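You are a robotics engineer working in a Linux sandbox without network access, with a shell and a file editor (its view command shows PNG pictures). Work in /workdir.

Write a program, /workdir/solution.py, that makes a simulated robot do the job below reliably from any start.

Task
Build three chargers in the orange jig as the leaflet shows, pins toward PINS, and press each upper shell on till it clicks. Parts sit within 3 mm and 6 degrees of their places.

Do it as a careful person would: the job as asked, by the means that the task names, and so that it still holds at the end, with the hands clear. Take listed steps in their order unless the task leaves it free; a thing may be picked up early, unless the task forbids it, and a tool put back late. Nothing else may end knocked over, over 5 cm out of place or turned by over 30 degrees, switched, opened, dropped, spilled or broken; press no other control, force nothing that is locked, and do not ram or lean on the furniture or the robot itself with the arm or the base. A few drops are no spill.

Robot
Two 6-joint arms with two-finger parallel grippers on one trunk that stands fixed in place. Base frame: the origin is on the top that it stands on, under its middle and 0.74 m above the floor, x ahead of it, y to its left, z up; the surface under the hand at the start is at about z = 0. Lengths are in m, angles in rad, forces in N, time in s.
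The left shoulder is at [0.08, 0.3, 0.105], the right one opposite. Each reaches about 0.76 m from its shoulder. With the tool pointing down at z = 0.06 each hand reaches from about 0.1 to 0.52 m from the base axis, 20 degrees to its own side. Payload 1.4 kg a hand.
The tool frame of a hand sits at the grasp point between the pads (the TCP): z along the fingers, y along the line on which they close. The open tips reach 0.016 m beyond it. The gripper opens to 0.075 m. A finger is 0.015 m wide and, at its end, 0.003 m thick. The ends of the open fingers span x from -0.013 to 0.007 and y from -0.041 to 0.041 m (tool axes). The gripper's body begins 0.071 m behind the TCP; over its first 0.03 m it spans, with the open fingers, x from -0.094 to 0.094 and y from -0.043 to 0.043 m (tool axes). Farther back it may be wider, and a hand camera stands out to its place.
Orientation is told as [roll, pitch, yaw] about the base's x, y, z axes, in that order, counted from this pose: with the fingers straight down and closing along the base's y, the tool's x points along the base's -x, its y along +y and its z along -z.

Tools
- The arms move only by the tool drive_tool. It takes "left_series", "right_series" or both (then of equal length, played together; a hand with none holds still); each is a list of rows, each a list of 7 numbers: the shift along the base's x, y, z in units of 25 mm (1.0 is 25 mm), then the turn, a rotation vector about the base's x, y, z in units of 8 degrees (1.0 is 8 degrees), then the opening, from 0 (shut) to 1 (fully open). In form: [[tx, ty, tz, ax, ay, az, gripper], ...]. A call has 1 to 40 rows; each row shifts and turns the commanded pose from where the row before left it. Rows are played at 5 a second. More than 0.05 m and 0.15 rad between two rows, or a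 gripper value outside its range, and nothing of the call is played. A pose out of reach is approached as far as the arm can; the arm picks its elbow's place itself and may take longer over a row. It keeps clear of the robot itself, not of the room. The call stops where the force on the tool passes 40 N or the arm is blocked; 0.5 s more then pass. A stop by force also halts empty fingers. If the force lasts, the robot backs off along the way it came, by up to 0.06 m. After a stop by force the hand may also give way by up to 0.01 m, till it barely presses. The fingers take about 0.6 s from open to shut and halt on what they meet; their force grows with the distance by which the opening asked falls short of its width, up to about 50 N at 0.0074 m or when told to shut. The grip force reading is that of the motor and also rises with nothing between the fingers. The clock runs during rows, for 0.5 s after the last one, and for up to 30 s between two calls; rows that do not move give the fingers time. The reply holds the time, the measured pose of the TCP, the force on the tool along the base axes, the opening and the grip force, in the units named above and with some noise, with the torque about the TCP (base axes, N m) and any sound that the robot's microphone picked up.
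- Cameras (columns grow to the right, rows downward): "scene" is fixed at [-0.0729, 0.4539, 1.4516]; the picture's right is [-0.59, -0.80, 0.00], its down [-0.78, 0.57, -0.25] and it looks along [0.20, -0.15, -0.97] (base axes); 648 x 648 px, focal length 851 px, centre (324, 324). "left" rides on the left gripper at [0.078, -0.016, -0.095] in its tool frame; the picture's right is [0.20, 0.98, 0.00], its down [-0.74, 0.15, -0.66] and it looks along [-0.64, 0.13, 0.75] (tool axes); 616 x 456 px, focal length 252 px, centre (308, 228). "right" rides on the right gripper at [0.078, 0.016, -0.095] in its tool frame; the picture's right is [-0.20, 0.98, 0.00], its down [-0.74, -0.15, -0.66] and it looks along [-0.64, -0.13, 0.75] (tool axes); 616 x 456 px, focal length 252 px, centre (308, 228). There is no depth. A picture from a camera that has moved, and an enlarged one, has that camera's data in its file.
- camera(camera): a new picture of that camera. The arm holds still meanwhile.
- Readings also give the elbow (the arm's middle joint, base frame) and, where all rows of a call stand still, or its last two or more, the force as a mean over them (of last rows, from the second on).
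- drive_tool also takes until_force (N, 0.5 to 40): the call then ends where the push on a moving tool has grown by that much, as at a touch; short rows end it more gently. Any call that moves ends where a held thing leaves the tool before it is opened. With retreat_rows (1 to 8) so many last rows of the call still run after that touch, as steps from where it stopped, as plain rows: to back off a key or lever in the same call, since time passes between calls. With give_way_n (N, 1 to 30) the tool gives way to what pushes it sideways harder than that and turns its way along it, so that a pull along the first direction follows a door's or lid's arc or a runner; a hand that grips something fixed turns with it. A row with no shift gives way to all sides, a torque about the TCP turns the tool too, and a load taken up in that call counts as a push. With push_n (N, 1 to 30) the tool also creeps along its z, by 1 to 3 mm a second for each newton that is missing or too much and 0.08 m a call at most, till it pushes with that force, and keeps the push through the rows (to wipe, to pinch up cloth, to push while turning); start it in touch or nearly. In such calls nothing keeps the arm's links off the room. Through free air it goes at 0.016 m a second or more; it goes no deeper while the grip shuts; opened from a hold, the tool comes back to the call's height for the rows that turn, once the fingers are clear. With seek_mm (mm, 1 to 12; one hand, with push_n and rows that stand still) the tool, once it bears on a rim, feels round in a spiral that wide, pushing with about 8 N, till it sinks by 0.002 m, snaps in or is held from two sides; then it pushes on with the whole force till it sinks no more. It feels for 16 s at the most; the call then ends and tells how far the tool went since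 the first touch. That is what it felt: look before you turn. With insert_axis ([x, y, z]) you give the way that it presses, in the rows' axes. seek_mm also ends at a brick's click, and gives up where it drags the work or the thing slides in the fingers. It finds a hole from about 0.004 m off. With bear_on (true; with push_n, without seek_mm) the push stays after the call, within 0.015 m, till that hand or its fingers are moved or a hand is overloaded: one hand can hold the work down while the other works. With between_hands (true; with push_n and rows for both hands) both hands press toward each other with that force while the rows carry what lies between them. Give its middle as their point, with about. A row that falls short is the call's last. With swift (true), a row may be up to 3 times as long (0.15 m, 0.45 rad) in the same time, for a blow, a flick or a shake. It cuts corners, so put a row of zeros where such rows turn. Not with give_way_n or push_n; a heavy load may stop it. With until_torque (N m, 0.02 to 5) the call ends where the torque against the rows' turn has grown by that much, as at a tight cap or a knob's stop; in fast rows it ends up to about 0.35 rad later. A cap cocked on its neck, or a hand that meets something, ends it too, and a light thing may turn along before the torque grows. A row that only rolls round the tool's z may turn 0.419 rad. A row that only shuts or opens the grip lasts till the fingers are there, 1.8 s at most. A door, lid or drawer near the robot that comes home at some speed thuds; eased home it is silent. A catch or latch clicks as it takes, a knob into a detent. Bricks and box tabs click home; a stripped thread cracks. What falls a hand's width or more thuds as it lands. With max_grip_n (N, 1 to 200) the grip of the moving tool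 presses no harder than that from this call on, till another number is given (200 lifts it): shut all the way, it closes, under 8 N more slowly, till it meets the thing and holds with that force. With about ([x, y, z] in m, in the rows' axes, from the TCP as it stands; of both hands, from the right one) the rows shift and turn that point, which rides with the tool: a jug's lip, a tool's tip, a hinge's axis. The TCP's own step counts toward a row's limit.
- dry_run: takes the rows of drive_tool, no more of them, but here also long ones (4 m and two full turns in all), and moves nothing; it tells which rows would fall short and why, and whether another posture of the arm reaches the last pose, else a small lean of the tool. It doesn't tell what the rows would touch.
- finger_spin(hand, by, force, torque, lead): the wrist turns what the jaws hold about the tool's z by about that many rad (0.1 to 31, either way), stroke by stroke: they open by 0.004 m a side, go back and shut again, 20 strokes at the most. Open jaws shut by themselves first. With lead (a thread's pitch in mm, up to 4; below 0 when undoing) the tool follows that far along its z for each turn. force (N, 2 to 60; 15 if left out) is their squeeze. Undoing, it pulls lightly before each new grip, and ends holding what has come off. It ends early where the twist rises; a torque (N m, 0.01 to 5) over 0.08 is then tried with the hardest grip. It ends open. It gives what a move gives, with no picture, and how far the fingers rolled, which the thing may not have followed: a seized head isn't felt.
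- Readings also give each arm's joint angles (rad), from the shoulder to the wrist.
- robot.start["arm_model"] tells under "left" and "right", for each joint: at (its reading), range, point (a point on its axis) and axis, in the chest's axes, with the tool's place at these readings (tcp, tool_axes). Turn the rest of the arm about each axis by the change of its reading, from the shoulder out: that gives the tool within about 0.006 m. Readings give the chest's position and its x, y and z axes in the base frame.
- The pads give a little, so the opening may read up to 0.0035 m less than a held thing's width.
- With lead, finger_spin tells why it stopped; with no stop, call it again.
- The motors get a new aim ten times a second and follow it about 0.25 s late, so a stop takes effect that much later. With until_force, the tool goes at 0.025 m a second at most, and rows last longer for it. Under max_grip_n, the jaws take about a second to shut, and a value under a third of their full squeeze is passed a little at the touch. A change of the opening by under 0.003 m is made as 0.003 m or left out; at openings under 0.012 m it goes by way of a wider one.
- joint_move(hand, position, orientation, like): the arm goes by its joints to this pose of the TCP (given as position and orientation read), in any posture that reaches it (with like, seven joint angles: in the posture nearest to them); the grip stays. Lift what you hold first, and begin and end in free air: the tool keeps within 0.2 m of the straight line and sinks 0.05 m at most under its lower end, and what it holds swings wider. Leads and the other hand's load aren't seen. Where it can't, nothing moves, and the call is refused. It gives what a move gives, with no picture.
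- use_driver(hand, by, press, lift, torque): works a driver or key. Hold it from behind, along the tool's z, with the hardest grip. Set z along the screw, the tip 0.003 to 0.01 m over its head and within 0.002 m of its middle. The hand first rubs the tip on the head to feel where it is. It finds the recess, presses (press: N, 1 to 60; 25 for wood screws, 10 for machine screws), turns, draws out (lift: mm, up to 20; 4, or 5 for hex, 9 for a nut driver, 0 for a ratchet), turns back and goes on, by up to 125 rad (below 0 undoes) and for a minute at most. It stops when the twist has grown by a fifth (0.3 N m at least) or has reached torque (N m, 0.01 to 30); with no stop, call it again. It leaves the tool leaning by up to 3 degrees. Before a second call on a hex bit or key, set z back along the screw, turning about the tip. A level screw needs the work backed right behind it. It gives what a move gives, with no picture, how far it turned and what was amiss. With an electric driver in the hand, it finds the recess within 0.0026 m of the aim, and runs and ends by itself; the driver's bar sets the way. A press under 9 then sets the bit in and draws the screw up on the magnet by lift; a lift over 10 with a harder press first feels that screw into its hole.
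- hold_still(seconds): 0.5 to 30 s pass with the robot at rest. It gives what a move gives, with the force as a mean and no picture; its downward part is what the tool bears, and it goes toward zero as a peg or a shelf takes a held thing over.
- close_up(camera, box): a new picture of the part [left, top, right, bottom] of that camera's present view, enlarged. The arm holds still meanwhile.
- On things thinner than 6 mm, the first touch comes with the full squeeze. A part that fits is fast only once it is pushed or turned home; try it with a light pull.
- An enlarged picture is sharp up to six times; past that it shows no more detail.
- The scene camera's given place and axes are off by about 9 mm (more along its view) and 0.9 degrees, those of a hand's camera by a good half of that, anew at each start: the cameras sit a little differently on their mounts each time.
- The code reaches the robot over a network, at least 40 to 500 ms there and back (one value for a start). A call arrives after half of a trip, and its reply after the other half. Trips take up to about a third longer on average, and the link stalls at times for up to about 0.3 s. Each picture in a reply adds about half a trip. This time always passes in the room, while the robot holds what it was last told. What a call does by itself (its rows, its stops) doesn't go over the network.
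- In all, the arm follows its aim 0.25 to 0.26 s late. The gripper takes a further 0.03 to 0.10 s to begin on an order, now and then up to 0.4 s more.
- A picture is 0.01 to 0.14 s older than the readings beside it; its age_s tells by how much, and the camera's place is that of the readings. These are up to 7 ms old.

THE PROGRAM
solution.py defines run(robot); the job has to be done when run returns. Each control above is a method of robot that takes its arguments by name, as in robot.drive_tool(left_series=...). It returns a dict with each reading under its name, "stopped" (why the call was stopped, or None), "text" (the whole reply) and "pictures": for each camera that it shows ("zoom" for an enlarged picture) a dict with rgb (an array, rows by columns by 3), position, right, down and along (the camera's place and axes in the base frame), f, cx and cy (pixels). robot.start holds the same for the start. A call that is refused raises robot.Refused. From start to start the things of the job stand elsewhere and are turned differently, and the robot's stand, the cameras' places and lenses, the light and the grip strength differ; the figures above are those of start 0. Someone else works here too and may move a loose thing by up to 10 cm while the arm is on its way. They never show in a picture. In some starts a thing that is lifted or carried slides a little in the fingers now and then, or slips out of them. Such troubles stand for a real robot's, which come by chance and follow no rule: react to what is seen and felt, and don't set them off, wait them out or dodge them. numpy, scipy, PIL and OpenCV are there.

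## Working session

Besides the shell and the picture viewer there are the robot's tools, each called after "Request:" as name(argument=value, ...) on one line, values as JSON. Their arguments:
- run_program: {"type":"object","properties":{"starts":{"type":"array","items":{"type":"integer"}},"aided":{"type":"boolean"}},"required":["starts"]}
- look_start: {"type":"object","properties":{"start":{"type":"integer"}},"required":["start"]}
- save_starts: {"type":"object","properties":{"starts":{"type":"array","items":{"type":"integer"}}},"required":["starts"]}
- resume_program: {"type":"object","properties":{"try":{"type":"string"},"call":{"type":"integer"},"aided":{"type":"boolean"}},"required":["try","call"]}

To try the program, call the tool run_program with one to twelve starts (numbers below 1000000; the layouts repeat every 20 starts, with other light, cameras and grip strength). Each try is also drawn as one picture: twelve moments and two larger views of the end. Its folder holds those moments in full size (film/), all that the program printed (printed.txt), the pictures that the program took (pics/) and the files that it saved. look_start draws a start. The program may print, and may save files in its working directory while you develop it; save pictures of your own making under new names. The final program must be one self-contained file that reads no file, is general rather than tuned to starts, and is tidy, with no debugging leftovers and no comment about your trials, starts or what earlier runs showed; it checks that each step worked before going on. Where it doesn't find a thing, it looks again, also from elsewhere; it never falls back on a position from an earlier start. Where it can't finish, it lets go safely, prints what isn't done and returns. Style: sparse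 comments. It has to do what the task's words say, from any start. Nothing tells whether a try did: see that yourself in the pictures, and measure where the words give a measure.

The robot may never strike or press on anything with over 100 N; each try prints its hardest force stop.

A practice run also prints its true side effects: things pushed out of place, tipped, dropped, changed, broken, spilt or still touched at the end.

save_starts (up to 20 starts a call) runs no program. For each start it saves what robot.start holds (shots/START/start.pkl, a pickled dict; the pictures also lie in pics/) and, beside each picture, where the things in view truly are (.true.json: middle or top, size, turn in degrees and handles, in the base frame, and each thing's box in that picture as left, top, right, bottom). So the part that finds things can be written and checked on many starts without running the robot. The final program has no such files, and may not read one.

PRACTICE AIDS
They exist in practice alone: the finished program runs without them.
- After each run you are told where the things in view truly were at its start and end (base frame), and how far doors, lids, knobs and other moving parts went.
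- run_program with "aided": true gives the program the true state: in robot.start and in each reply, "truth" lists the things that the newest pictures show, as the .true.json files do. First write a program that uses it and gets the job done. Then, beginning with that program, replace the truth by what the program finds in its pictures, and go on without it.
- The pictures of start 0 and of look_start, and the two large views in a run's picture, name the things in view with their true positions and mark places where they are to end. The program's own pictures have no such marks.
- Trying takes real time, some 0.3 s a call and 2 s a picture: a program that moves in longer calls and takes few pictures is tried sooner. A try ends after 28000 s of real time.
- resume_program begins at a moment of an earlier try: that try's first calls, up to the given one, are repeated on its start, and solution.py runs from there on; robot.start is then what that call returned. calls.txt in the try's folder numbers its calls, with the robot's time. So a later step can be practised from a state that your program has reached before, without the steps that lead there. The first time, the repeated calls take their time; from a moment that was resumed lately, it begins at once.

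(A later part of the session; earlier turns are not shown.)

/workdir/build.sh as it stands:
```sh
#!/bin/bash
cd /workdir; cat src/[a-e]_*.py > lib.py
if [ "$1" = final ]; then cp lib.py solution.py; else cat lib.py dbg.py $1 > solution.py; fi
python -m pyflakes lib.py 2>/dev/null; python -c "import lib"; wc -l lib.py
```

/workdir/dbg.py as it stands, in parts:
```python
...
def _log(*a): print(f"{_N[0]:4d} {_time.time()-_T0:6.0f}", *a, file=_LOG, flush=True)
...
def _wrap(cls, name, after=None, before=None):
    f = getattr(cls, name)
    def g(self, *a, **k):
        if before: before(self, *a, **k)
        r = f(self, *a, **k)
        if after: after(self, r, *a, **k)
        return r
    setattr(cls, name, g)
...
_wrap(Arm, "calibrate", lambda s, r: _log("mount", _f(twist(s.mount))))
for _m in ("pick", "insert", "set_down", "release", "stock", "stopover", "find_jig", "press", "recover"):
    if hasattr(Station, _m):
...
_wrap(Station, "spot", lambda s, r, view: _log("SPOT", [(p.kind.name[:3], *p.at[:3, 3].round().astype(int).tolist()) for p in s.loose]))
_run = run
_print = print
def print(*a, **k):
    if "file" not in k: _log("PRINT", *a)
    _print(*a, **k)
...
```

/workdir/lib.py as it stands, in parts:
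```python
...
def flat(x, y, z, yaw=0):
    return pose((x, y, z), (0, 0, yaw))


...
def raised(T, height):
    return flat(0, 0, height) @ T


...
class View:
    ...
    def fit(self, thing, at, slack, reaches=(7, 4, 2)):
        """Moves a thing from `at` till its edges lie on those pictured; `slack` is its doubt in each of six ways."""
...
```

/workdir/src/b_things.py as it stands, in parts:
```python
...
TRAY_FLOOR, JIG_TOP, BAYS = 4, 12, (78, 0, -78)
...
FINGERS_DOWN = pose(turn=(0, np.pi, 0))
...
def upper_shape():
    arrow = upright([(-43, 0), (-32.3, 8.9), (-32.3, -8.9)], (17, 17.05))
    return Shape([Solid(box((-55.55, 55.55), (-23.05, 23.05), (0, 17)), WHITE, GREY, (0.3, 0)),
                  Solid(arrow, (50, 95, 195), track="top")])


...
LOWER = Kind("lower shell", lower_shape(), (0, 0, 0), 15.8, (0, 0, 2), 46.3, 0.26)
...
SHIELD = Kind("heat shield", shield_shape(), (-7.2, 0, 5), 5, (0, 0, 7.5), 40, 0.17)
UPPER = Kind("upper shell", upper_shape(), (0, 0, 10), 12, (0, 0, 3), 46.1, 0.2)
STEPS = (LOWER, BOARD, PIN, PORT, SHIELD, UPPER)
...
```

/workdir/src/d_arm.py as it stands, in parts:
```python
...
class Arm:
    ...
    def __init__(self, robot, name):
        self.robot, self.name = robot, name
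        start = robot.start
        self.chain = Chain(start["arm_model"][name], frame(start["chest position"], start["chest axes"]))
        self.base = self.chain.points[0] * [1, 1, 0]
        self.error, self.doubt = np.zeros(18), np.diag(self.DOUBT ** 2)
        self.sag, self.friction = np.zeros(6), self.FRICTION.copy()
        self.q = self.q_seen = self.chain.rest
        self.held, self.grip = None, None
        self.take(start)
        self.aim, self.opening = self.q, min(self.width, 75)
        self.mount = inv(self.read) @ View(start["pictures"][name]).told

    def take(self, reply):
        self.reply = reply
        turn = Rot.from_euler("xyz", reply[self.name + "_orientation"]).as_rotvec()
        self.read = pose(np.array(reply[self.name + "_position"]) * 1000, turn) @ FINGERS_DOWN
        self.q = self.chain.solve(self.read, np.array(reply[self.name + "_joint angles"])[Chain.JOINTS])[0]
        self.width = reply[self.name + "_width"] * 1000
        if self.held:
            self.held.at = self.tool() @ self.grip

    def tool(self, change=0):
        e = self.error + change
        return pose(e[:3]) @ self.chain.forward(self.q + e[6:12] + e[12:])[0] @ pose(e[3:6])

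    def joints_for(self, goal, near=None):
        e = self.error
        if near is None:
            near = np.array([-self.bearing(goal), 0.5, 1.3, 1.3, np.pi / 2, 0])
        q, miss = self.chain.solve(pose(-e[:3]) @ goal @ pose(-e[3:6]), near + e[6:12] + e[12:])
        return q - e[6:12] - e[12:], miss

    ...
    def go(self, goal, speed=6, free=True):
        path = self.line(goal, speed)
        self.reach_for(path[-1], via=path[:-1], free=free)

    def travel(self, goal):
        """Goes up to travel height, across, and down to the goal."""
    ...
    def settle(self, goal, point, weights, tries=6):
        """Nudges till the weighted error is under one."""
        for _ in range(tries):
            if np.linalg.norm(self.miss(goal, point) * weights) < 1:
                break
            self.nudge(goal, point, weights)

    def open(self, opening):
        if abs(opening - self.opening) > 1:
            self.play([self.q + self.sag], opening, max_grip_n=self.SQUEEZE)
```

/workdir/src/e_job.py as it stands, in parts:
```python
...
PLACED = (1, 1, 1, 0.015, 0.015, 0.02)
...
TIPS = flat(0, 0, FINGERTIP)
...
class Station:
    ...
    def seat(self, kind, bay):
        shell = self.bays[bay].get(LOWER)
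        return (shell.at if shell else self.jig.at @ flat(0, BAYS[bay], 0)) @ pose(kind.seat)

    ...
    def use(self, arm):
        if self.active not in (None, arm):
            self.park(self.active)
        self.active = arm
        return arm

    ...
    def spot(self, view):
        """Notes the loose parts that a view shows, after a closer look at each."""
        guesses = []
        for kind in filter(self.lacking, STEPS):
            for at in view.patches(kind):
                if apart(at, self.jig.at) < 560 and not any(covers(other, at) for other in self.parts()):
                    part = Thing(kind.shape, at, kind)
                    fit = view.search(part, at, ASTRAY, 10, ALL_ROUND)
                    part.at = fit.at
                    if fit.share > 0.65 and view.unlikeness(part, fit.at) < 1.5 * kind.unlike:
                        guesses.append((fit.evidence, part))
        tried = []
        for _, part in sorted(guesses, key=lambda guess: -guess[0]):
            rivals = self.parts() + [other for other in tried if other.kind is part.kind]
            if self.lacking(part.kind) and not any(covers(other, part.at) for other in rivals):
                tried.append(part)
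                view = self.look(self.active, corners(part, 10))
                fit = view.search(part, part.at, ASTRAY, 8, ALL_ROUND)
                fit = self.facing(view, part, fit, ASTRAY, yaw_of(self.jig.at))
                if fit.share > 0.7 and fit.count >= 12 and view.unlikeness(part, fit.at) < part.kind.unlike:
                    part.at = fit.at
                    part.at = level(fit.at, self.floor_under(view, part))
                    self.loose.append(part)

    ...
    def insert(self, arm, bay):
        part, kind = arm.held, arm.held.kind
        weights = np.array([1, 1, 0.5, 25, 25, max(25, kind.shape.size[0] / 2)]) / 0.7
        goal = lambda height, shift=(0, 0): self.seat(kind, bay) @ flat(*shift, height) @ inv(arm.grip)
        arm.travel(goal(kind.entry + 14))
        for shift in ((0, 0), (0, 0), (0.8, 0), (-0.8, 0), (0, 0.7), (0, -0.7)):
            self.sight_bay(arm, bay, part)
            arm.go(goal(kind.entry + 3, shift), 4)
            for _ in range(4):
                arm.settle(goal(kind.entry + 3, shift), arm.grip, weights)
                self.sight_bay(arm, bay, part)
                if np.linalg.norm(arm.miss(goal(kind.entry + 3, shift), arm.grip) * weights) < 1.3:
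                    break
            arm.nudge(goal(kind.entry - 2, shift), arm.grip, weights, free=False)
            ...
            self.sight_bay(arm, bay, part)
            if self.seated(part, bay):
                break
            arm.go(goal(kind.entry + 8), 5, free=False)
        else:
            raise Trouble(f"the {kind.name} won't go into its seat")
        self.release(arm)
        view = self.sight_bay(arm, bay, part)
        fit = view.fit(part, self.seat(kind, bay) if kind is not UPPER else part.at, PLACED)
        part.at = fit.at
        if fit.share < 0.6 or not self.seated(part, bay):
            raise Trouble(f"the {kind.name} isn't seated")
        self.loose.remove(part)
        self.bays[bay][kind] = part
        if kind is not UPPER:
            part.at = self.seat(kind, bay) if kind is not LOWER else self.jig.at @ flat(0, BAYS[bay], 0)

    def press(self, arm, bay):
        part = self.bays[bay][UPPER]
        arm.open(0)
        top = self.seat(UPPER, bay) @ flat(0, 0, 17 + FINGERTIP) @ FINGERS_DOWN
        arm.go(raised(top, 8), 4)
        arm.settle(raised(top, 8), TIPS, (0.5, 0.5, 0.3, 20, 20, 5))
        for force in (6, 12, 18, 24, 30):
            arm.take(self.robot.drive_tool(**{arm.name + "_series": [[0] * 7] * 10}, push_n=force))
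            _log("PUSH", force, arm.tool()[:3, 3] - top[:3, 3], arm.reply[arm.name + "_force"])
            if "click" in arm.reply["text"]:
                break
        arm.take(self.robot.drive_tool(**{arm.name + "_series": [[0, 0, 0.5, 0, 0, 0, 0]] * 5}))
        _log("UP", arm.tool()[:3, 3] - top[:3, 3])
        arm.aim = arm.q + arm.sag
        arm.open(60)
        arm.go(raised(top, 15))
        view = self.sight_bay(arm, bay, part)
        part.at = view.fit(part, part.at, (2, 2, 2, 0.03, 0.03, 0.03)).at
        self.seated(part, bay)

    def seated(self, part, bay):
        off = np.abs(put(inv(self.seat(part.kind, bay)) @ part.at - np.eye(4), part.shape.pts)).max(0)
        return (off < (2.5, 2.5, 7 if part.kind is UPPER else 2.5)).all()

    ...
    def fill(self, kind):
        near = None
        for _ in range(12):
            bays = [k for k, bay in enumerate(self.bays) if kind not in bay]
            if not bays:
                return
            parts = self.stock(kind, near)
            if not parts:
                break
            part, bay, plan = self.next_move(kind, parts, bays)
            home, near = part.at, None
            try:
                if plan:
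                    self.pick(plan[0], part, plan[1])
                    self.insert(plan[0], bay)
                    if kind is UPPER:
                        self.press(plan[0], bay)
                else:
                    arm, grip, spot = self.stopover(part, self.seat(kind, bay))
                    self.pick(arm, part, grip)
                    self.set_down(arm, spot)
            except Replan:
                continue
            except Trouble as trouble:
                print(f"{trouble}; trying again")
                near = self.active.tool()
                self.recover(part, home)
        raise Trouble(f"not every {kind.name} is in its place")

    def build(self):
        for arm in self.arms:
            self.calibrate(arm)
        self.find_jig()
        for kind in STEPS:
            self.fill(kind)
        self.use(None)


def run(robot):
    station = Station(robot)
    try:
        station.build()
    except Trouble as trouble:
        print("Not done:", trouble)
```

```bash
cd /workdir && python - <<'E'
p='src/d_arm.py'; s=open(p).read()
s=s.replace('''        self.held, self.grip = None, None
''','''        self.held, self.grip, self.clicked = None, None, False
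''').replace('''        if self.held:
            self.held.at = self.tool() @ self.grip
''','''        self.clicked |= any(line.startswith("heard") and ("snap" in line or "click" in line)
                            for line in reply.get("text", "").splitlines())
        if self.held:
            self.held.at = self.tool() @ self.grip
''')
s=s.replace('''    def open(self, opening):''','''    def press(self, forces):
        """Pushes with the shut fingers, harder each time till it clicks, and lifts them off."""
        drive = lambda rows, **options: self.take(self.robot.drive_tool(**{self.name + "_series": rows}, **options))
        top = self.tool()[2, 3]
        for force in forces:
            drive([[0] * 7] * 10, push_n=force)
            if self.clicked or self.reply["stopped"]:
                break
        # The push leaves the aim well below the hand, by a depth that isn't told.
        for _ in range(8):
            drive([[0, 0, 0.3, 0, 0, 0, 0]] * 3)
            if self.tool()[2, 3] > top + 5:
                break
        self.aim = self.q + self.sag - self.friction * np.sign(self.q - self.joints_for(raised(self.tool(), 10))[0])

    def open(self, opening):''')
open(p,'w').write(s)

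p='src/e_job.py'; s=open(p).read()
a=s.index('    def press('); b=s.index('    def seated(')
s=s[:a]+'''    def close(self, arm, bay):
        part = self.bays[bay][UPPER]
        for x in (0, 0, 25, -25):
            over = self.seat(UPPER, bay) @ flat(x, 0, part.shape.size[2] + 6) @ TIPS @ FINGERS_DOWN
            arm.open(0)
            arm.go(over, 4)
            arm.settle(over, TIPS, (0.5, 0.5, 0.3, 20, 20, 5), tries=3)
            arm.press((12, 20, 25, 30))
            if arm.clicked:
                return self.closed.add(bay)
        print(f"charger {bay + 1} didn't click")

'''+s[b:]
s=s.replace("self.press(plan[0], bay)","self.close(plan[0], bay)")
s=s.replace('''        arm.travel(goal(kind.entry + 14))
''','''        arm.clicked = False
        arm.travel(goal(kind.entry + 14))
''')
s=s.replace("fit.count >= 12","fit.count >= 20")
s=s.replace("(2.5, 2.5, 7 if part.kind is UPPER else 2.5)","(2.5, 2.5, 2.8)")
s=s.replace('''        fit = view.fit(part, self.seat(kind, bay) if kind is not UPPER else part.at, PLACED)
''','''        fit = view.fit(part, self.seat(kind, bay), PLACED)
''').replace('''        self.bays[bay][kind] = part
        if kind is not UPPER:
            part.at = self.seat(kind, bay) if kind is not LOWER else self.jig.at @ flat(0, BAYS[bay], 0)
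''','''        part.at, self.bays[bay][kind] = self.seat(kind, bay), part
''')
s=s.replace('''            self.fill(kind)
        self.use(None)
''','''            self.fill(kind)
''')
s=s.replace('''        print("Not done:", trouble)
''','''        print("Not done:", trouble)
    station.use(None)
''')
s=s.replace("for _ in range(12):\n            bays","for _ in range(9):\n            bays")
open(p,'w').write(s)
p='src/b_things.py'; s=open(p).read()
s=s.replace("upper_shape(), (0, 0, 10), 12,","upper_shape(), (0, 0, 10.7), 11.5,")
open(p,'w').write(s)
p='dbg.py'; s=open(p).read()
s=s.replace('"press", "recover"','"close", "recover"').replace("_run = run",'''_wrap(Arm, "press", lambda s, r, f: _log("PRESSED", s.clicked, s.tool()[:3, 3]))
_run = run''')
open(p,'w').write(s)
E
./build.sh
```

```text
1141 lib.py
```

Request:
run_program(starts=[20,21,23,24,25,29,31,32,34,36,38,39])

```text
start 20: the program ran to its end; ended at 1054 s after 602 calls; force stops 0; side effects: none; picture: runs/019_start20/film.png
truly, at the start (base frame, m): lower shell middle [0.164, 0.524, 0.009], turned -107.0 degrees; charger board middle [0.277, 0.491, 0.013], turned -107.0 degrees; pin block middle [0.378, 0.016, 0.014], turned -88.0 degrees; port block middle [0.345, 0.471, 0.014], turned -107.0 degrees; heat shield middle [0.444, 0.018, 0.013], turned -88.0 degrees; lower shell middle [0.185, 0.597, 0.009], turned -107.0 degrees; charger board middle [0.299, 0.564, 0.013], turned -107.0 degrees; pin block middle [0.381, -0.06, 0.014], turned -88.0 degrees; port block middle [0.366, 0.543, 0.014], turned -107.0 degrees; heat shield middle [0.446, -0.058, 0.013], turned -88.0 degrees; lower shell middle [0.207, 0.67, 0.009], turned -107.0 degrees; charger board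 middle [0.32, 0.636, 0.013], turned -107.0 degrees; pin block middle [0.383, -0.136, 0.014], turned -88.0 degrees; port block middle [0.388, 0.616, 0.014], turned -107.0 degrees; heat shield middle [0.449, -0.134, 0.013], turned -88.0 degrees; upper shell middle [0.274, 0.012, 0.013], turned -88.0 degrees
truly, at the end (base frame, m): lower shell middle [0.305, 0.172, 0.017], turned -90.0 degrees; charger board middle [0.305, 0.171, 0.023], turned -90.0 degrees; port block middle [0.257, 0.171, 0.024], turned -90.0 degrees; lower shell middle [0.305, 0.25, 0.017], turned -90.0 degrees; heat shield middle [0.296, 0.171, 0.026], turned -90.0 degrees; lower shell middle [0.305, 0.328, 0.017], turned -90.0 degrees; pin block middle [0.36, 0.172, 0.024], turned -90.0 degrees; upper shell middle [0.305, 0.328, 0.031], turned -90.0 degrees; upper shell middle [0.305, 0.25, 0.031], turned -90.0 degrees; upper shell middle [0.305, 0.172, 0.031], turned -90.0 degrees; black kitting tray middle [0.257, 0.576, 0.005], turned -107.0 degrees; load stick middle [0.263, 0.792, 0.033], turned 90.0 degrees; load stick middle [0.314, 0.792, 0.033], turned 90.0 degrees; load stick middle [0.365, 0.792, 0.033], turned 90.0 degrees
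real 1610 s, cpu 46 s

start 21: the program ran to its end; ended at 1175 s after 561 calls; force stops 0; side effects: none; picture: runs/019_start21/film.png
truly, at the start (base frame, m): lower shell middle [0.275, 0.479, 0.009], turned -92.0 degrees; charger board middle [0.393, 0.474, 0.013], turned -92.0 degrees; pin block middle [0.351, -0.014, 0.014], turned -113.0 degrees; port block middle [0.463, 0.471, 0.014], turned -92.0 degrees; heat shield middle [0.411, -0.039, 0.013], turned -113.0 degrees; lower shell middle [0.278, 0.555, 0.009], turned -92.0 degrees; charger board middle [0.396, 0.55, 0.013], turned -92.0 degrees; pin block middle [0.321, -0.084, 0.014], turned -113.0 degrees; port block middle [0.466, 0.547, 0.014], turned -92.0 degrees; heat shield middle [0.381, -0.109, 0.013], turned -113.0 degrees; lower shell middle [0.281, 0.631, 0.009], turned -92.0 degrees; charger board middle [0.399, 0.626, 0.013], turned -92.0 degrees; pin block middle [0.291, -0.154, 0.014], turned -113.0 degrees; port block middle [0.469, 0.623, 0.014], turned -92.0 degrees; heat shield middle [0.352, -0.179, 0.013], turned -113.0 degrees; upper shell middle [0.255, 0.027, 0.013], turned -113.0 degrees
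truly, at the end (base frame, m): lower shell middle [0.305, 0.172, 0.017], turned -90.0 degrees; charger board middle [0.306, 0.172, 0.023], turned -90.0 degrees; pin block middle [0.362, 0.328, 0.024], turned -90.0 degrees; port block middle [0.257, 0.171, 0.024], turned -90.0 degrees; heat shield middle [0.298, 0.171, 0.026], turned -90.0 degrees; lower shell middle [0.305, 0.25, 0.017], turned -90.0 degrees; charger board middle [0.306, 0.25, 0.023], turned -90.0 degrees; pin block middle [0.362, 0.25, 0.024], turned -90.0 degrees; port block middle [0.258, 0.25, 0.024], turned -90.0 degrees; heat shield middle [0.297, 0.25, 0.026], turned -89.0 degrees; lower shell middle [0.305, 0.328, 0.017], turned -90.0 degrees; charger board middle [0.306, 0.328, 0.023], turned -90.0 degrees; pin block middle [0.362, 0.171, 0.024], turned -90.0 degrees; port block middle [0.257, 0.328, 0.024], turned -89.0 degrees; heat shield middle [0.298, 0.328, 0.026], turned -90.0 degrees; upper shell middle [0.255, 0.027, 0.013], turned -113.0 degrees
the heat shield isn't where it was; trying again
the heat shield isn't seated; trying again
Not done: not every heat shield is in its place
real 1632 s, cpu 56 s

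start 23: the program ran to its end; ended at 1116 s after 575 calls; force stops 0; side effects: case shield is still touched; picture: runs/019_start23/film.png
truly, at the start (base frame, m): lower shell middle [0.245, 0.472, 0.009], turned -103.0 degrees; charger board middle [0.36, 0.445, 0.013], turned -103.0 degrees; pin block middle [0.278, 0.033, 0.014], turned -71.0 degrees; port block middle [0.429, 0.429, 0.014], turned -103.0 degrees; heat shield middle [0.34, 0.054, 0.013], turned -71.0 degrees; lower shell middle [0.262, 0.546, 0.009], turned -103.0 degrees; charger board middle [0.377, 0.519, 0.013], turned -103.0 degrees; pin block middle [0.302, -0.039, 0.014], turned -71.0 degrees; port block middle [0.446, 0.503, 0.014], turned -103.0 degrees; heat shield middle [0.365, -0.018, 0.013], turned -71.0 degrees; lower shell middle [0.28, 0.62, 0.009], turned -103.0 degrees; charger board middle [0.395, 0.593, 0.013], turned -103.0 degrees; pin block middle [0.327, -0.111, 0.014], turned -71.0 degrees; port block middle [0.464, 0.577, 0.014], turned -103.0 degrees; heat shield middle [0.389, -0.09, 0.013], turned -71.0 degrees; upper shell middle [0.179, 0.0, 0.013], turned -71.0 degrees
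truly, at the end (base frame, m): lower shell middle [0.305, 0.172, 0.017], turned -90.0 degrees; charger board middle [0.305, 0.172, 0.023], turned -90.0 degrees; pin block middle [0.362, 0.328, 0.024], turned -90.0 degrees; port block middle [0.257, 0.172, 0.024], turned -90.0 degrees; heat shield middle [0.297, 0.249, 0.026], turned -90.0 degrees; lower shell middle [0.305, 0.25, 0.017], turned -90.0 degrees; charger board middle [0.306, 0.249, 0.023], turned -90.0 degrees; pin block middle [0.362, 0.25, 0.024], turned -90.0 degrees; port block middle [0.258, 0.25, 0.024], turned -90.0 degrees; heat shield middle [0.298, 0.172, 0.026], turned -90.0 degrees; lower shell middle [0.305, 0.328, 0.017], turned -90.0 degrees; charger board middle [0.306, 0.328, 0.023], turned -90.0 degrees; pin block middle [0.362, 0.171, 0.024], turned -90.0 degrees; port block middle [0.258, 0.329, 0.024], turned -90.0 degrees; heat shield middle [0.177, 0.442, 0.129], turned -38.0 degrees; upper shell middle [0.179, 0.001, 0.013], turned -71.0 degrees
the fingers didn't get down beside the board; trying again
the pin block isn't where it was; trying again
the heat shield isn't where it was; trying again
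the heat shield isn't seated; trying again
the heat shield isn't where it was; trying again
the heat shield doesn't show in the fingers; trying again
Not done: the heat shield doesn't show in the fingers
real 1592 s, cpu 79 s

start 24: the program ran to its end; ended at 1471 s after 1075 calls; force stops 0; side effects: case upper is still touched; picture: runs/019_start24/film.png
truly, at the start (base frame, m): lower shell middle [0.262, 0.272, 0.009], turned -105.0 degrees; charger board middle [0.376, 0.242, 0.013], turned -105.0 degrees; pin block middle [0.354, -0.206, 0.014], turned -94.0 degrees; port block middle [0.444, 0.224, 0.014], turned -105.0 degrees; heat shield middle [0.42, -0.211, 0.013], turned -94.0 degrees; lower shell middle [0.281, 0.346, 0.009], turned -105.0 degrees; charger board middle [0.395, 0.315, 0.013], turned -105.0 degrees; pin block middle [0.349, -0.282, 0.014], turned -94.0 degrees; port block middle [0.464, 0.297, 0.014], turned -105.0 degrees; heat shield middle [0.414, -0.287, 0.013], turned -94.0 degrees; lower shell middle [0.301, 0.419, 0.009], turned -105.0 degrees; charger board middle [0.415, 0.389, 0.013], turned -105.0 degrees; pin block middle [0.343, -0.358, 0.014], turned -94.0 degrees; port block middle [0.483, 0.371, 0.014], turned -105.0 degrees; heat shield middle [0.408, -0.363, 0.013], turned -94.0 degrees; upper shell middle [0.25, -0.198, 0.013], turned -94.0 degrees
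truly, at the end (base frame, m): lower shell middle [0.305, -0.028, 0.017], turned -90.0 degrees; pin block middle [0.361, 0.128, 0.024], turned -90.0 degrees; heat shield middle [0.298, 0.127, 0.026], turned -90.0 degrees; lower shell middle [0.305, 0.05, 0.017], turned -90.0 degrees; pin block middle [0.361, 0.05, 0.024], turned -90.0 degrees; port block middle [0.257, 0.05, 0.024], turned -90.0 degrees; lower shell middle [0.305, 0.128, 0.017], turned -90.0 degrees; charger board middle [0.305, 0.128, 0.023], turned -91.0 degrees; pin block middle [0.361, -0.027, 0.024], turned -90.0 degrees; port block middle [0.256, 0.128, 0.024], turned -90.0 degrees; upper shell middle [0.191, 0.446, 0.113], turned -40.0 degrees; upper shell middle [0.305, 0.05, 0.031], turned -90.0 degrees; upper shell middle [0.305, -0.028, 0.031], turned -90.0 degrees; load stick middle [0.314, 0.592, 0.033], turned 90.0 degrees; grey kitting tray middle [0.319, -0.28, 0.005], turned -94.0 degrees; black kitting tray middle [0.354, 0.327, 0.005], turned -105.0 degrees
the board isn't where it was; trying again
the port block won't go into its seat; trying again
the upper shell won't go into its seat; trying again
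the upper shell won't go into its seat; trying again
Not done: the left arm was stopped (out of reach)
real 2202 s, cpu 74 s

start 25: the program ran to its end; ended at 1008 s after 529 calls; force stops 0; side effects: none; picture: runs/019_start25/film.png
truly, at the start (base frame, m): lower shell middle [0.248, 0.189, 0.009], turned -96.0 degrees; charger board middle [0.365, 0.177, 0.013], turned -96.0 degrees; pin block middle [0.312, -0.296, 0.014], turned -86.0 degrees; port block middle [0.436, 0.17, 0.014], turned -96.0 degrees; heat shield middle [0.377, -0.291, 0.013], turned -86.0 degrees; lower shell middle [0.255, 0.264, 0.009], turned -96.0 degrees; charger board middle [0.373, 0.253, 0.013], turned -96.0 degrees; pin block middle [0.318, -0.372, 0.014], turned -86.0 degrees; port block middle [0.443, 0.246, 0.014], turned -96.0 degrees; heat shield middle [0.383, -0.367, 0.013], turned -86.0 degrees; lower shell middle [0.263, 0.34, 0.009], turned -96.0 degrees; charger board middle [0.38, 0.328, 0.013], turned -96.0 degrees; pin block middle [0.324, -0.448, 0.014], turned -86.0 degrees; port block middle [0.451, 0.321, 0.014], turned -96.0 degrees; heat shield middle [0.389, -0.443, 0.013], turned -86.0 degrees; upper shell middle [0.208, -0.304, 0.013], turned -86.0 degrees
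truly, at the end (base frame, m): lower shell middle [0.305, -0.128, 0.017], turned -90.0 degrees; charger board middle [0.305, -0.128, 0.023], turned -90.0 degrees; pin block middle [0.362, 0.028, 0.024], turned -90.0 degrees; port block middle [0.256, -0.129, 0.024], turned -90.0 degrees; heat shield middle [0.295, 0.029, 0.026], turned -91.0 degrees; lower shell middle [0.305, -0.05, 0.017], turned -90.0 degrees; charger board middle [0.306, -0.049, 0.023], turned -90.0 degrees; pin block middle [0.362, -0.049, 0.024], turned -90.0 degrees; port block middle [0.258, -0.05, 0.024], turned -90.0 degrees; heat shield middle [0.297, -0.05, 0.026], turned -90.0 degrees; lower shell middle [0.305, 0.028, 0.017], turned -90.0 degrees; charger board middle [0.306, 0.029, 0.023], turned -91.0 degrees; pin block middle [0.361, -0.128, 0.024], turned -90.0 degrees; port block middle [0.258, 0.029, 0.024], turned -89.0 degrees; heat shield middle [0.297, -0.128, 0.026], turned -90.0 degrees; upper shell middle [0.208, -0.304, 0.013], turned -86.0 degrees
the heat shield isn't seated; trying again
Not done: not every heat shield is in its place
real 1483 s, cpu 47 s

start 29: the program ran to its end; ended at 1329 s after 870 calls; force stops 0; side effects: none; picture: runs/019_start29/film.png
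truly, at the start (base frame, m): lower shell middle [0.247, 0.296, 0.009], turned -102.0 degrees; charger board middle [0.362, 0.271, 0.013], turned -102.0 degrees; pin block middle [0.327, -0.168, 0.014], turned -73.0 degrees; port block middle [0.432, 0.257, 0.014], turned -102.0 degrees; heat shield middle [0.39, -0.149, 0.013], turned -73.0 degrees; lower shell middle [0.263, 0.37, 0.009], turned -102.0 degrees; charger board middle [0.378, 0.346, 0.013], turned -102.0 degrees; pin block middle [0.35, -0.241, 0.014], turned -73.0 degrees; port block middle [0.447, 0.331, 0.014], turned -102.0 degrees; heat shield middle [0.412, -0.221, 0.013], turned -73.0 degrees; lower shell middle [0.278, 0.444, 0.009], turned -102.0 degrees; charger board middle [0.394, 0.42, 0.013], turned -102.0 degrees; pin block middle [0.372, -0.313, 0.014], turned -73.0 degrees; port block middle [0.463, 0.406, 0.014], turned -102.0 degrees; heat shield middle [0.435, -0.294, 0.013], turned -73.0 degrees; upper shell middle [0.228, -0.199, 0.013], turned -73.0 degrees
truly, at the end (base frame, m): lower shell middle [0.305, -0.028, 0.017], turned -90.0 degrees; pin block middle [0.361, 0.127, 0.024], turned -90.0 degrees; heat shield middle [0.296, 0.128, 0.026], turned -90.0 degrees; lower shell middle [0.305, 0.05, 0.017], turned -90.0 degrees; port block middle [0.257, 0.05, 0.024], turned -90.0 degrees; lower shell middle [0.305, 0.128, 0.017], turned -90.0 degrees; charger board middle [0.305, 0.128, 0.023], turned -90.0 degrees; port block middle [0.257, 0.127, 0.024], turned -90.0 degrees; upper shell middle [0.305, 0.128, 0.032], turned -90.0 degrees; upper shell middle [0.305, 0.05, 0.032], turned -90.0 degrees; upper shell middle [0.305, -0.028, 0.031], turned -90.0 degrees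; load stick middle [0.263, 0.592, 0.033], turned 90.0 degrees; black kitting tray middle [0.336, 0.355, 0.005], turned -102.0 degrees; load stick middle [0.314, 0.592, 0.033], turned 90.0 degrees; load stick middle [0.365, 0.592, 0.033], turned 90.0 degrees; load stick middle [0.314, 0.649, 0.033], turned 90.0 degrees
the upper shell won't go into its seat; trying again
the upper shell won't go into its seat; trying again
real 2059 s, cpu 51 s

start 31: the program ran to its end; ended at 1271 s after 690 calls; force stops 0; side effects: none; picture: runs/019_start31/film.png
truly, at the start (base frame, m): lower shell middle [0.174, 0.481, 0.009], turned -101.0 degrees; charger board middle [0.29, 0.459, 0.013], turned -101.0 degrees; pin block middle [0.327, -0.007, 0.014], turned -100.0 degrees; port block middle [0.359, 0.446, 0.014], turned -101.0 degrees; heat shield middle [0.392, -0.019, 0.013], turned -100.0 degrees; lower shell middle [0.188, 0.555, 0.009], turned -101.0 degrees; charger board middle [0.304, 0.534, 0.013], turned -101.0 degrees; pin block middle [0.313, -0.082, 0.014], turned -100.0 degrees; port block middle [0.373, 0.521, 0.014], turned -101.0 degrees; heat shield middle [0.378, -0.094, 0.013], turned -100.0 degrees; lower shell middle [0.202, 0.63, 0.009], turned -101.0 degrees; charger board middle [0.318, 0.608, 0.013], turned -101.0 degrees; pin block middle [0.3, -0.156, 0.014], turned -100.0 degrees; port block middle [0.387, 0.595, 0.014], turned -101.0 degrees; heat shield middle [0.364, -0.168, 0.013], turned -100.0 degrees; upper shell middle [0.224, 0.012, 0.013], turned -100.0 degrees
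truly, at the end (base frame, m): lower shell middle [0.305, 0.172, 0.017], turned -90.0 degrees; charger board middle [0.305, 0.171, 0.023], turned -90.0 degrees; pin block middle [0.361, 0.328, 0.024], turned -90.0 degrees; port block middle [0.258, 0.171, 0.024], turned -90.0 degrees; heat shield middle [0.298, 0.328, 0.026], turned -90.0 degrees; lower shell middle [0.305, 0.25, 0.017], turned -90.0 degrees; charger board middle [0.305, 0.25, 0.023], turned -90.0 degrees; pin block middle [0.361, 0.25, 0.024], turned -90.0 degrees; port block middle [0.257, 0.25, 0.024], turned -90.0 degrees; heat shield middle [0.299, 0.171, 0.026], turned -90.0 degrees; lower shell middle [0.305, 0.328, 0.017], turned -90.0 degrees; charger board middle [0.306, 0.328, 0.023], turned -90.0 degrees; pin block middle [0.361, 0.171, 0.024], turned -90.0 degrees; port block middle [0.26, 0.327, 0.026], turned -90.0 degrees; heat shield middle [0.299, 0.25, 0.026], turned -90.0 degrees; upper shell middle [0.305, 0.328, 0.031], turned -90.0 degrees
the pin block isn't where it was; trying again
real 1862 s, cpu 56 s

start 32: the program ran to its end; ended at 2260 s after 1325 calls; force stops 0; side effects: none; picture: runs/019_start32/film.png
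truly, at the start (base frame, m): lower shell middle [0.301, 0.122, 0.009], turned -70.0 degrees; charger board middle [0.411, 0.163, 0.013], turned -70.0 degrees; pin block middle [0.324, -0.313, 0.014], turned -89.0 degrees; port block middle [0.478, 0.188, 0.014], turned -70.0 degrees; heat shield middle [0.389, -0.311, 0.013], turned -89.0 degrees; lower shell middle [0.274, 0.193, 0.009], turned -70.0 degrees; charger board middle [0.385, 0.234, 0.013], turned -70.0 degrees; pin block middle [0.326, -0.389, 0.014], turned -89.0 degrees; port block middle [0.451, 0.259, 0.014], turned -70.0 degrees; heat shield middle [0.391, -0.387, 0.013], turned -89.0 degrees; lower shell middle [0.248, 0.265, 0.009], turned -70.0 degrees; charger board middle [0.359, 0.306, 0.013], turned -70.0 degrees; pin block middle [0.327, -0.465, 0.014], turned -89.0 degrees; port block middle [0.425, 0.33, 0.014], turned -70.0 degrees; heat shield middle [0.393, -0.463, 0.013], turned -89.0 degrees; upper shell middle [0.22, -0.315, 0.013], turned -89.0 degrees
truly, at the end (base frame, m): lower shell middle [0.305, -0.178, 0.017], turned -90.0 degrees; charger board middle [0.304, -0.099, 0.023], turned -90.0 degrees; port block middle [0.257, -0.178, 0.024], turned -89.0 degrees; heat shield middle [0.348, -0.313, 0.013], turned -89.0 degrees; lower shell middle [0.305, -0.1, 0.017], turned -90.0 degrees; charger board middle [0.306, -0.178, 0.023], turned -90.0 degrees; port block middle [0.254, -0.1, 0.026], turned -90.0 degrees; heat shield middle [0.278, -0.1, 0.025], turned -90.0 degrees; heat shield middle [0.298, -0.178, 0.026], turned -91.0 degrees; upper shell middle [0.219, -0.315, 0.013], turned -89.0 degrees; upper shell middle [0.221, -0.391, 0.013], turned -89.0 degrees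; upper shell middle [0.222, -0.467, 0.013], turned -89.0 degrees; load stick middle [0.263, 0.442, 0.033], turned 90.0 degrees; load stick middle [0.263, 0.499, 0.033], turned 90.0 degrees; grey kitting tray middle [0.296, -0.389, 0.005], turned -89.0 degrees; load stick middle [0.314, 0.442, 0.033], turned 90.0 degrees
the heat shield isn't seated; trying again
the heat shield won't go into its seat; trying again
the heat shield won't go into its seat; trying again
the heat shield doesn't show in the fingers; trying again
the heat shield doesn't show in the fingers; trying again
the heat shield doesn't show in the fingers; trying again
the heat shield isn't where it was; trying again
the heat shield doesn't show in the fingers; trying again
Not done: not every heat shield is in its place
real 3460 s, cpu 104 s

start 34: the program ran to its end; ended at 656 s after 439 calls; force stops 0; side effects: none; picture: runs/019_start34/film.png
truly, at the start (base frame, m): lower shell middle [0.212, 0.401, 0.009], turned -99.0 degrees; charger board middle [0.329, 0.383, 0.013], turned -99.0 degrees; pin block middle [0.366, -0.099, 0.014], turned -88.0 degrees; port block middle [0.399, 0.372, 0.014], turned -99.0 degrees; heat shield middle [0.432, -0.097, 0.013], turned -88.0 degrees; lower shell middle [0.224, 0.476, 0.009], turned -99.0 degrees; charger board middle [0.341, 0.458, 0.013], turned -99.0 degrees; pin block middle [0.369, -0.175, 0.014], turned -88.0 degrees; port block middle [0.41, 0.447, 0.014], turned -99.0 degrees; heat shield middle [0.435, -0.173, 0.013], turned -88.0 degrees; lower shell middle [0.236, 0.551, 0.009], turned -99.0 degrees; charger board middle [0.352, 0.533, 0.013], turned -99.0 degrees; pin block middle [0.372, -0.251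, 0.014], turned -88.0 degrees; port block middle [0.422, 0.522, 0.014], turned -99.0 degrees; heat shield middle [0.438, -0.248, 0.013], turned -88.0 degrees; upper shell middle [0.262, -0.103, 0.013], turned -88.0 degrees
truly, at the end (base frame, m): lower shell middle [0.305, 0.072, 0.017], turned -90.0 degrees; charger board middle [0.414, 0.192, 0.009], turned 16.0 degrees; pin block middle [0.366, -0.099, 0.014], turned -88.0 degrees; port block middle [0.399, 0.372, 0.014], turned -99.0 degrees; heat shield middle [0.432, -0.097, 0.013], turned -88.0 degrees; lower shell middle [0.305, 0.15, 0.017], turned -90.0 degrees; charger board middle [0.305, 0.149, 0.023], turned -90.0 degrees; pin block middle [0.369, -0.175, 0.014], turned -88.0 degrees; port block middle [0.41, 0.447, 0.014], turned -99.0 degrees; heat shield middle [0.435, -0.173, 0.013], turned -88.0 degrees; lower shell middle [0.305, 0.228, 0.017], turned -90.0 degrees; charger board middle [0.304, 0.229, 0.023], turned -90.0 degrees; pin block middle [0.372, -0.251, 0.014], turned -88.0 degrees; port block middle [0.422, 0.522, 0.014], turned -99.0 degrees; heat shield middle [0.438, -0.248, 0.013], turned -88.0 degrees; upper shell middle [0.262, -0.103, 0.013], turned -88.0 degrees
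the board isn't seated; trying again
the board won't go into its seat; trying again
Not done: the left arm was stopped (stopped in row 14 (left hand): the held thing left the tool; the commanded pose is now the measured one)
real 1195 s, cpu 44 s

start 36: the program ran to its end; ended at 1013 s after 642 calls; force stops 0; side effects: none; picture: runs/019_start36/film.png
truly, at the start (base frame, m): lower shell middle [0.248, 0.436, 0.009], turned -61.0 degrees; charger board middle [0.352, 0.493, 0.013], turned -61.0 degrees; pin block middle [0.349, 0.061, 0.014], turned -86.0 degrees; port block middle [0.414, 0.526, 0.014], turned -61.0 degrees; heat shield middle [0.414, 0.066, 0.013], turned -86.0 degrees; lower shell middle [0.212, 0.503, 0.009], turned -61.0 degrees; charger board middle [0.315, 0.559, 0.013], turned -61.0 degrees; pin block middle [0.355, -0.014, 0.014], turned -86.0 degrees; port block middle [0.377, 0.593, 0.014], turned -61.0 degrees; heat shield middle [0.42, -0.009, 0.013], turned -86.0 degrees; lower shell middle [0.175, 0.569, 0.009], turned -61.0 degrees; charger board middle [0.279, 0.626, 0.013], turned -61.0 degrees; pin block middle [0.361, -0.09, 0.014], turned -86.0 degrees; port block middle [0.341, 0.66, 0.014], turned -61.0 degrees; heat shield middle [0.426, -0.085, 0.013], turned -86.0 degrees; upper shell middle [0.245, 0.053, 0.013], turned -86.0 degrees
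truly, at the end (base frame, m): lower shell middle [0.305, 0.172, 0.017], turned -90.0 degrees; charger board middle [0.306, 0.171, 0.023], turned -90.0 degrees; pin block middle [0.361, 0.328, 0.024], turned -90.0 degrees; port block middle [0.258, 0.171, 0.024], turned -90.0 degrees; heat shield middle [0.297, 0.328, 0.026], turned -90.0 degrees; lower shell middle [0.305, 0.25, 0.017], turned -90.0 degrees; charger board middle [0.306, 0.25, 0.023], turned -90.0 degrees; pin block middle [0.362, 0.25, 0.024], turned -90.0 degrees; port block middle [0.258, 0.249, 0.024], turned -90.0 degrees; heat shield middle [0.297, 0.249, 0.026], turned -90.0 degrees; lower shell middle [0.305, 0.328, 0.017], turned -90.0 degrees; charger board middle [0.305, 0.328, 0.023], turned -90.0 degrees; pin block middle [0.361, 0.172, 0.024], turned -90.0 degrees; port block middle [0.257, 0.328, 0.024], turned -89.0 degrees; heat shield middle [0.299, 0.171, 0.026], turned -90.0 degrees; upper shell middle [0.245, 0.053, 0.013], turned -86.0 degrees
the heat shield isn't seated; trying again
Not done: not every heat shield is in its place
real 1573 s, cpu 75 s

start 38: the program ran to its end; ended at 2810 s after 2125 calls; force stops 0; side effects: none; picture: runs/019_start38/film.png
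truly, at the start (base frame, m): lower shell middle [0.282, 0.222, 0.009], turned -77.0 degrees; charger board middle [0.397, 0.248, 0.013], turned -77.0 degrees; pin block middle [0.362, -0.234, 0.014], turned -102.0 degrees; port block middle [0.466, 0.263, 0.014], turned -77.0 degrees; heat shield middle [0.426, -0.248, 0.013], turned -102.0 degrees; lower shell middle [0.266, 0.297, 0.009], turned -77.0 degrees; charger board middle [0.381, 0.322, 0.013], turned -77.0 degrees; pin block middle [0.346, -0.309, 0.014], turned -102.0 degrees; port block middle [0.45, 0.337, 0.014], turned -77.0 degrees; heat shield middle [0.41, -0.323, 0.013], turned -102.0 degrees; lower shell middle [0.249, 0.371, 0.009], turned -77.0 degrees; charger board middle [0.364, 0.396, 0.013], turned -77.0 degrees; pin block middle [0.33, -0.383, 0.014], turned -102.0 degrees; port block middle [0.433, 0.412, 0.014], turned -77.0 degrees; heat shield middle [0.393, -0.397, 0.013], turned -102.0 degrees; upper shell middle [0.26, -0.212, 0.013], turned -102.0 degrees
truly, at the end (base frame, m): lower shell middle [0.305, -0.078, 0.017], turned -90.0 degrees; charger board middle [0.305, -0.077, 0.023], turned -90.0 degrees; pin block middle [0.362, 0.079, 0.024], turned -90.0 degrees; port block middle [0.257, -0.078, 0.024], turned -90.0 degrees; heat shield middle [0.391, -0.258, 0.013], turned -103.0 degrees; lower shell middle [0.305, 0.0, 0.017], turned -90.0 degrees; charger board middle [0.304, 0.001, 0.023], turned -90.0 degrees; pin block middle [0.361, 0.001, 0.024], turned -90.0 degrees; port block middle [0.257, 0.001, 0.024], turned -90.0 degrees; heat shield middle [0.297, 0.001, 0.025], turned -90.0 degrees; lower shell middle [0.305, 0.078, 0.017], turned -90.0 degrees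; charger board middle [0.306, 0.078, 0.023], turned -90.0 degrees; pin block middle [0.36, -0.078, 0.024], turned -90.0 degrees; port block middle [0.258, 0.078, 0.024], turned -90.0 degrees; heat shield middle [0.297, -0.078, 0.026], turned -91.0 degrees; upper shell middle [0.26, -0.212, 0.013], turned -102.0 degrees
the pin block isn't where it was; trying again
the heat shield isn't seated; trying again
the heat shield won't go into its seat; trying again
the heat shield won't go into its seat; trying again
the heat shield won't go into its seat; trying again
the heat shield won't go into its seat; trying again
the heat shield won't go into its seat; trying again
the heat shield won't go into its seat; trying again
the heat shield won't go into its seat; trying again
Not done: not every heat shield is in its place
real 5059 s, cpu 131 s

start 39: the program ran to its end; ended at 421 s after 164 calls; force stops 0; side effects: none; picture: runs/019_start39/film.png
truly, at the start (base frame, m): lower shell middle [0.234, 0.225, 0.009], turned -102.0 degrees; charger board middle [0.349, 0.201, 0.013], turned -102.0 degrees; pin block middle [0.344, -0.271, 0.014], turned -76.0 degrees; port block middle [0.418, 0.187, 0.014], turned -102.0 degrees; heat shield middle [0.407, -0.254, 0.013], turned -76.0 degrees; lower shell middle [0.249, 0.3, 0.009], turned -102.0 degrees; charger board middle [0.365, 0.276, 0.013], turned -102.0 degrees; pin block middle [0.363, -0.344, 0.014], turned -76.0 degrees; port block middle [0.434, 0.261, 0.014], turned -102.0 degrees; heat shield middle [0.426, -0.328, 0.013], turned -76.0 degrees; lower shell middle [0.265, 0.374, 0.009], turned -102.0 degrees; charger board middle [0.38, 0.35, 0.013], turned -102.0 degrees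; pin block middle [0.382, -0.418, 0.014], turned -76.0 degrees; port block middle [0.449, 0.335, 0.014], turned -102.0 degrees; heat shield middle [0.445, -0.402, 0.013], turned -76.0 degrees; upper shell middle [0.243, -0.297, 0.013], turned -76.0 degrees
truly, at the end (base frame, m): lower shell middle [0.233, 0.225, 0.009], turned -102.0 degrees; charger board middle [0.349, 0.201, 0.013], turned -102.0 degrees; pin block middle [0.344, -0.271, 0.014], turned -76.0 degrees; port block middle [0.418, 0.187, 0.014], turned -102.0 degrees; heat shield middle [0.407, -0.254, 0.013], turned -76.0 degrees; lower shell middle [0.248, 0.299, 0.009], turned -103.0 degrees; charger board middle [0.365, 0.275, 0.013], turned -102.0 degrees; pin block middle [0.363, -0.344, 0.014], turned -76.0 degrees; port block middle [0.434, 0.261, 0.014], turned -102.0 degrees; heat shield middle [0.426, -0.328, 0.013], turned -76.0 degrees; lower shell middle [0.283, 0.327, 0.016], turned -106.0 degrees; charger board middle [0.381, 0.353, 0.013], turned -105.0 degrees; pin block middle [0.382, -0.418, 0.014], turned -76.0 degrees; port block middle [0.449, 0.336, 0.014], turned -102.0 degrees; heat shield middle [0.445, -0.402, 0.013], turned -76.0 degrees; upper shell middle [0.243, -0.297, 0.013], turned -76.0 degrees
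the jig isn't where it was; trying again
the jig isn't where it was; trying again
the jig isn't where it was; trying again
the lower shell isn't where it was; trying again
the jig isn't where it was; trying again
the jig isn't where it was; trying again
the jig isn't where it was; trying again
the jig isn't where it was; trying again
the lower shell isn't where it was; trying again
Not done: not every lower shell is in its place
real 726 s, cpu 41 s
```

```bash
cd /workdir; for s in 21 23 25 32 36 38 34; do echo == $s; grep -n -m1 -B9 "isn't seated" runs/019_start$s/log.txt | grep "fit #.*\(shield\|board\)\|SEATED" | cut -c1-130; done; echo == 39; grep -n "jig" runs/019_start39/log.txt | head -8 | cut -c1-150
```

```text
== 21
1100- 518   1542   SEATED True 0.8 -0.4 -1.3 -4 -0 -1
1107- 521   1547     fit #521 heat shield 0.60/89 at [293.13 165.07  16.4 ] d -1.0 -0.1 0.7 3 -8 -1
== 23
1067- 444   1274   SEATED True -0.4 -0.3 -1.0 -1 2 2
1074- 447   1279     fit #447 heat shield 0.66/89 at [294.43 246.79  18.6 ] d -2.4 -0.5 2.6 6 6 0
1075- 447   1279   SEATED False -2.9 -0.7 1.6 5 8 3
== 25
1020- 486   1391   SEATED True -2.0 -0.2 -1.0 -1 -1 1
1027- 489   1398     fit #489 heat shield 0.70/88 at [315.13  -9.5   16.03] d -0.3 0.2 0.1 7 -12 -15
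1028- 489   1398   SEATED False -2.3 0.0 -1.0 6 -13 -14
== 32
1041- 479   1364   SEATED True -0.3 0.0 -1.1 6 10 0
1048- 482   1370     fit #482 heat shield 0.67/88 at [ 306.68 -107.12   19.04] d -2.0 0.7 3.2 2 3 -13
1049- 482   1370   SEATED False -2.4 0.6 2.0 8 13 -12
== 36
916- 420   1095   SEATED True 0.8 0.5 -1.0 -7 -4 6
923- 423   1101     fit #423 heat shield 0.65/89 at [306.15 345.24  19.79] d -3.3 -1.4 3.8 18 22 -2
924- 423   1101   SEATED False -2.5 -0.4 2.8 11 18 6
== 38
978- 427   1149   SEATED True -0.4 -0.4 -1.5 5 -11 8
985- 430   1156     fit #430 heat shield 0.67/89 at [302.34  -3.5   18.98] d -2.3 0.8 3.6 -12 12 -10
986- 430   1156   SEATED False -2.8 0.3 2.0 -8 1 -2
== 34
382- 165    536   SEATED True 1.5 -0.3 -1.1 0 -7 1
389- 168    545     fit #168 board 0.91/132 at [291.57 146.44  17.57] d -1.7 -0.7 3.2 -24 16 3
390- 168    545   SEATED False -0.5 -1.0 2.0 -24 9 5
== 39
21:  17     37     best #17 jig 0.35/210 at [355.1  546.16  -0.96] d -5.4 -15.3 -13.0 46 -4 -46
22:  17     38     best #17 jig 0.36/205 at [329.54 553.63  10.96] d 1.3 10.5 -1.0 -72 11 3093
25:  20     49     best #20 jig 0.92/219 at [307.02 -44.87  11.67] d -21.0 -16.9 -0.3 1 -38 -11
26:  20     50     best #20 jig 0.76/212 at [312.76 -44.96  11.86] d -15.2 -17.0 -0.1 -63 -5 3130
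29:  23     66     best #23 jig 0.46/214 at [296.05 -40.99  16.58] d -32.0 -13.0 4.6 -51 2 -81
128:  45    156     fit #45 jig 0.03/208 at [328.98 -29.04  12.23] d 1.0 -1.0 0.2 -14 -13 14
129:  45    157     best #45 jig 0.02/207 at [330.   -19.67  10.01] d 2.0 8.3 -2.0 -6 5 -245
130:  45    157 PRINT the jig isn't where it was; trying again
```

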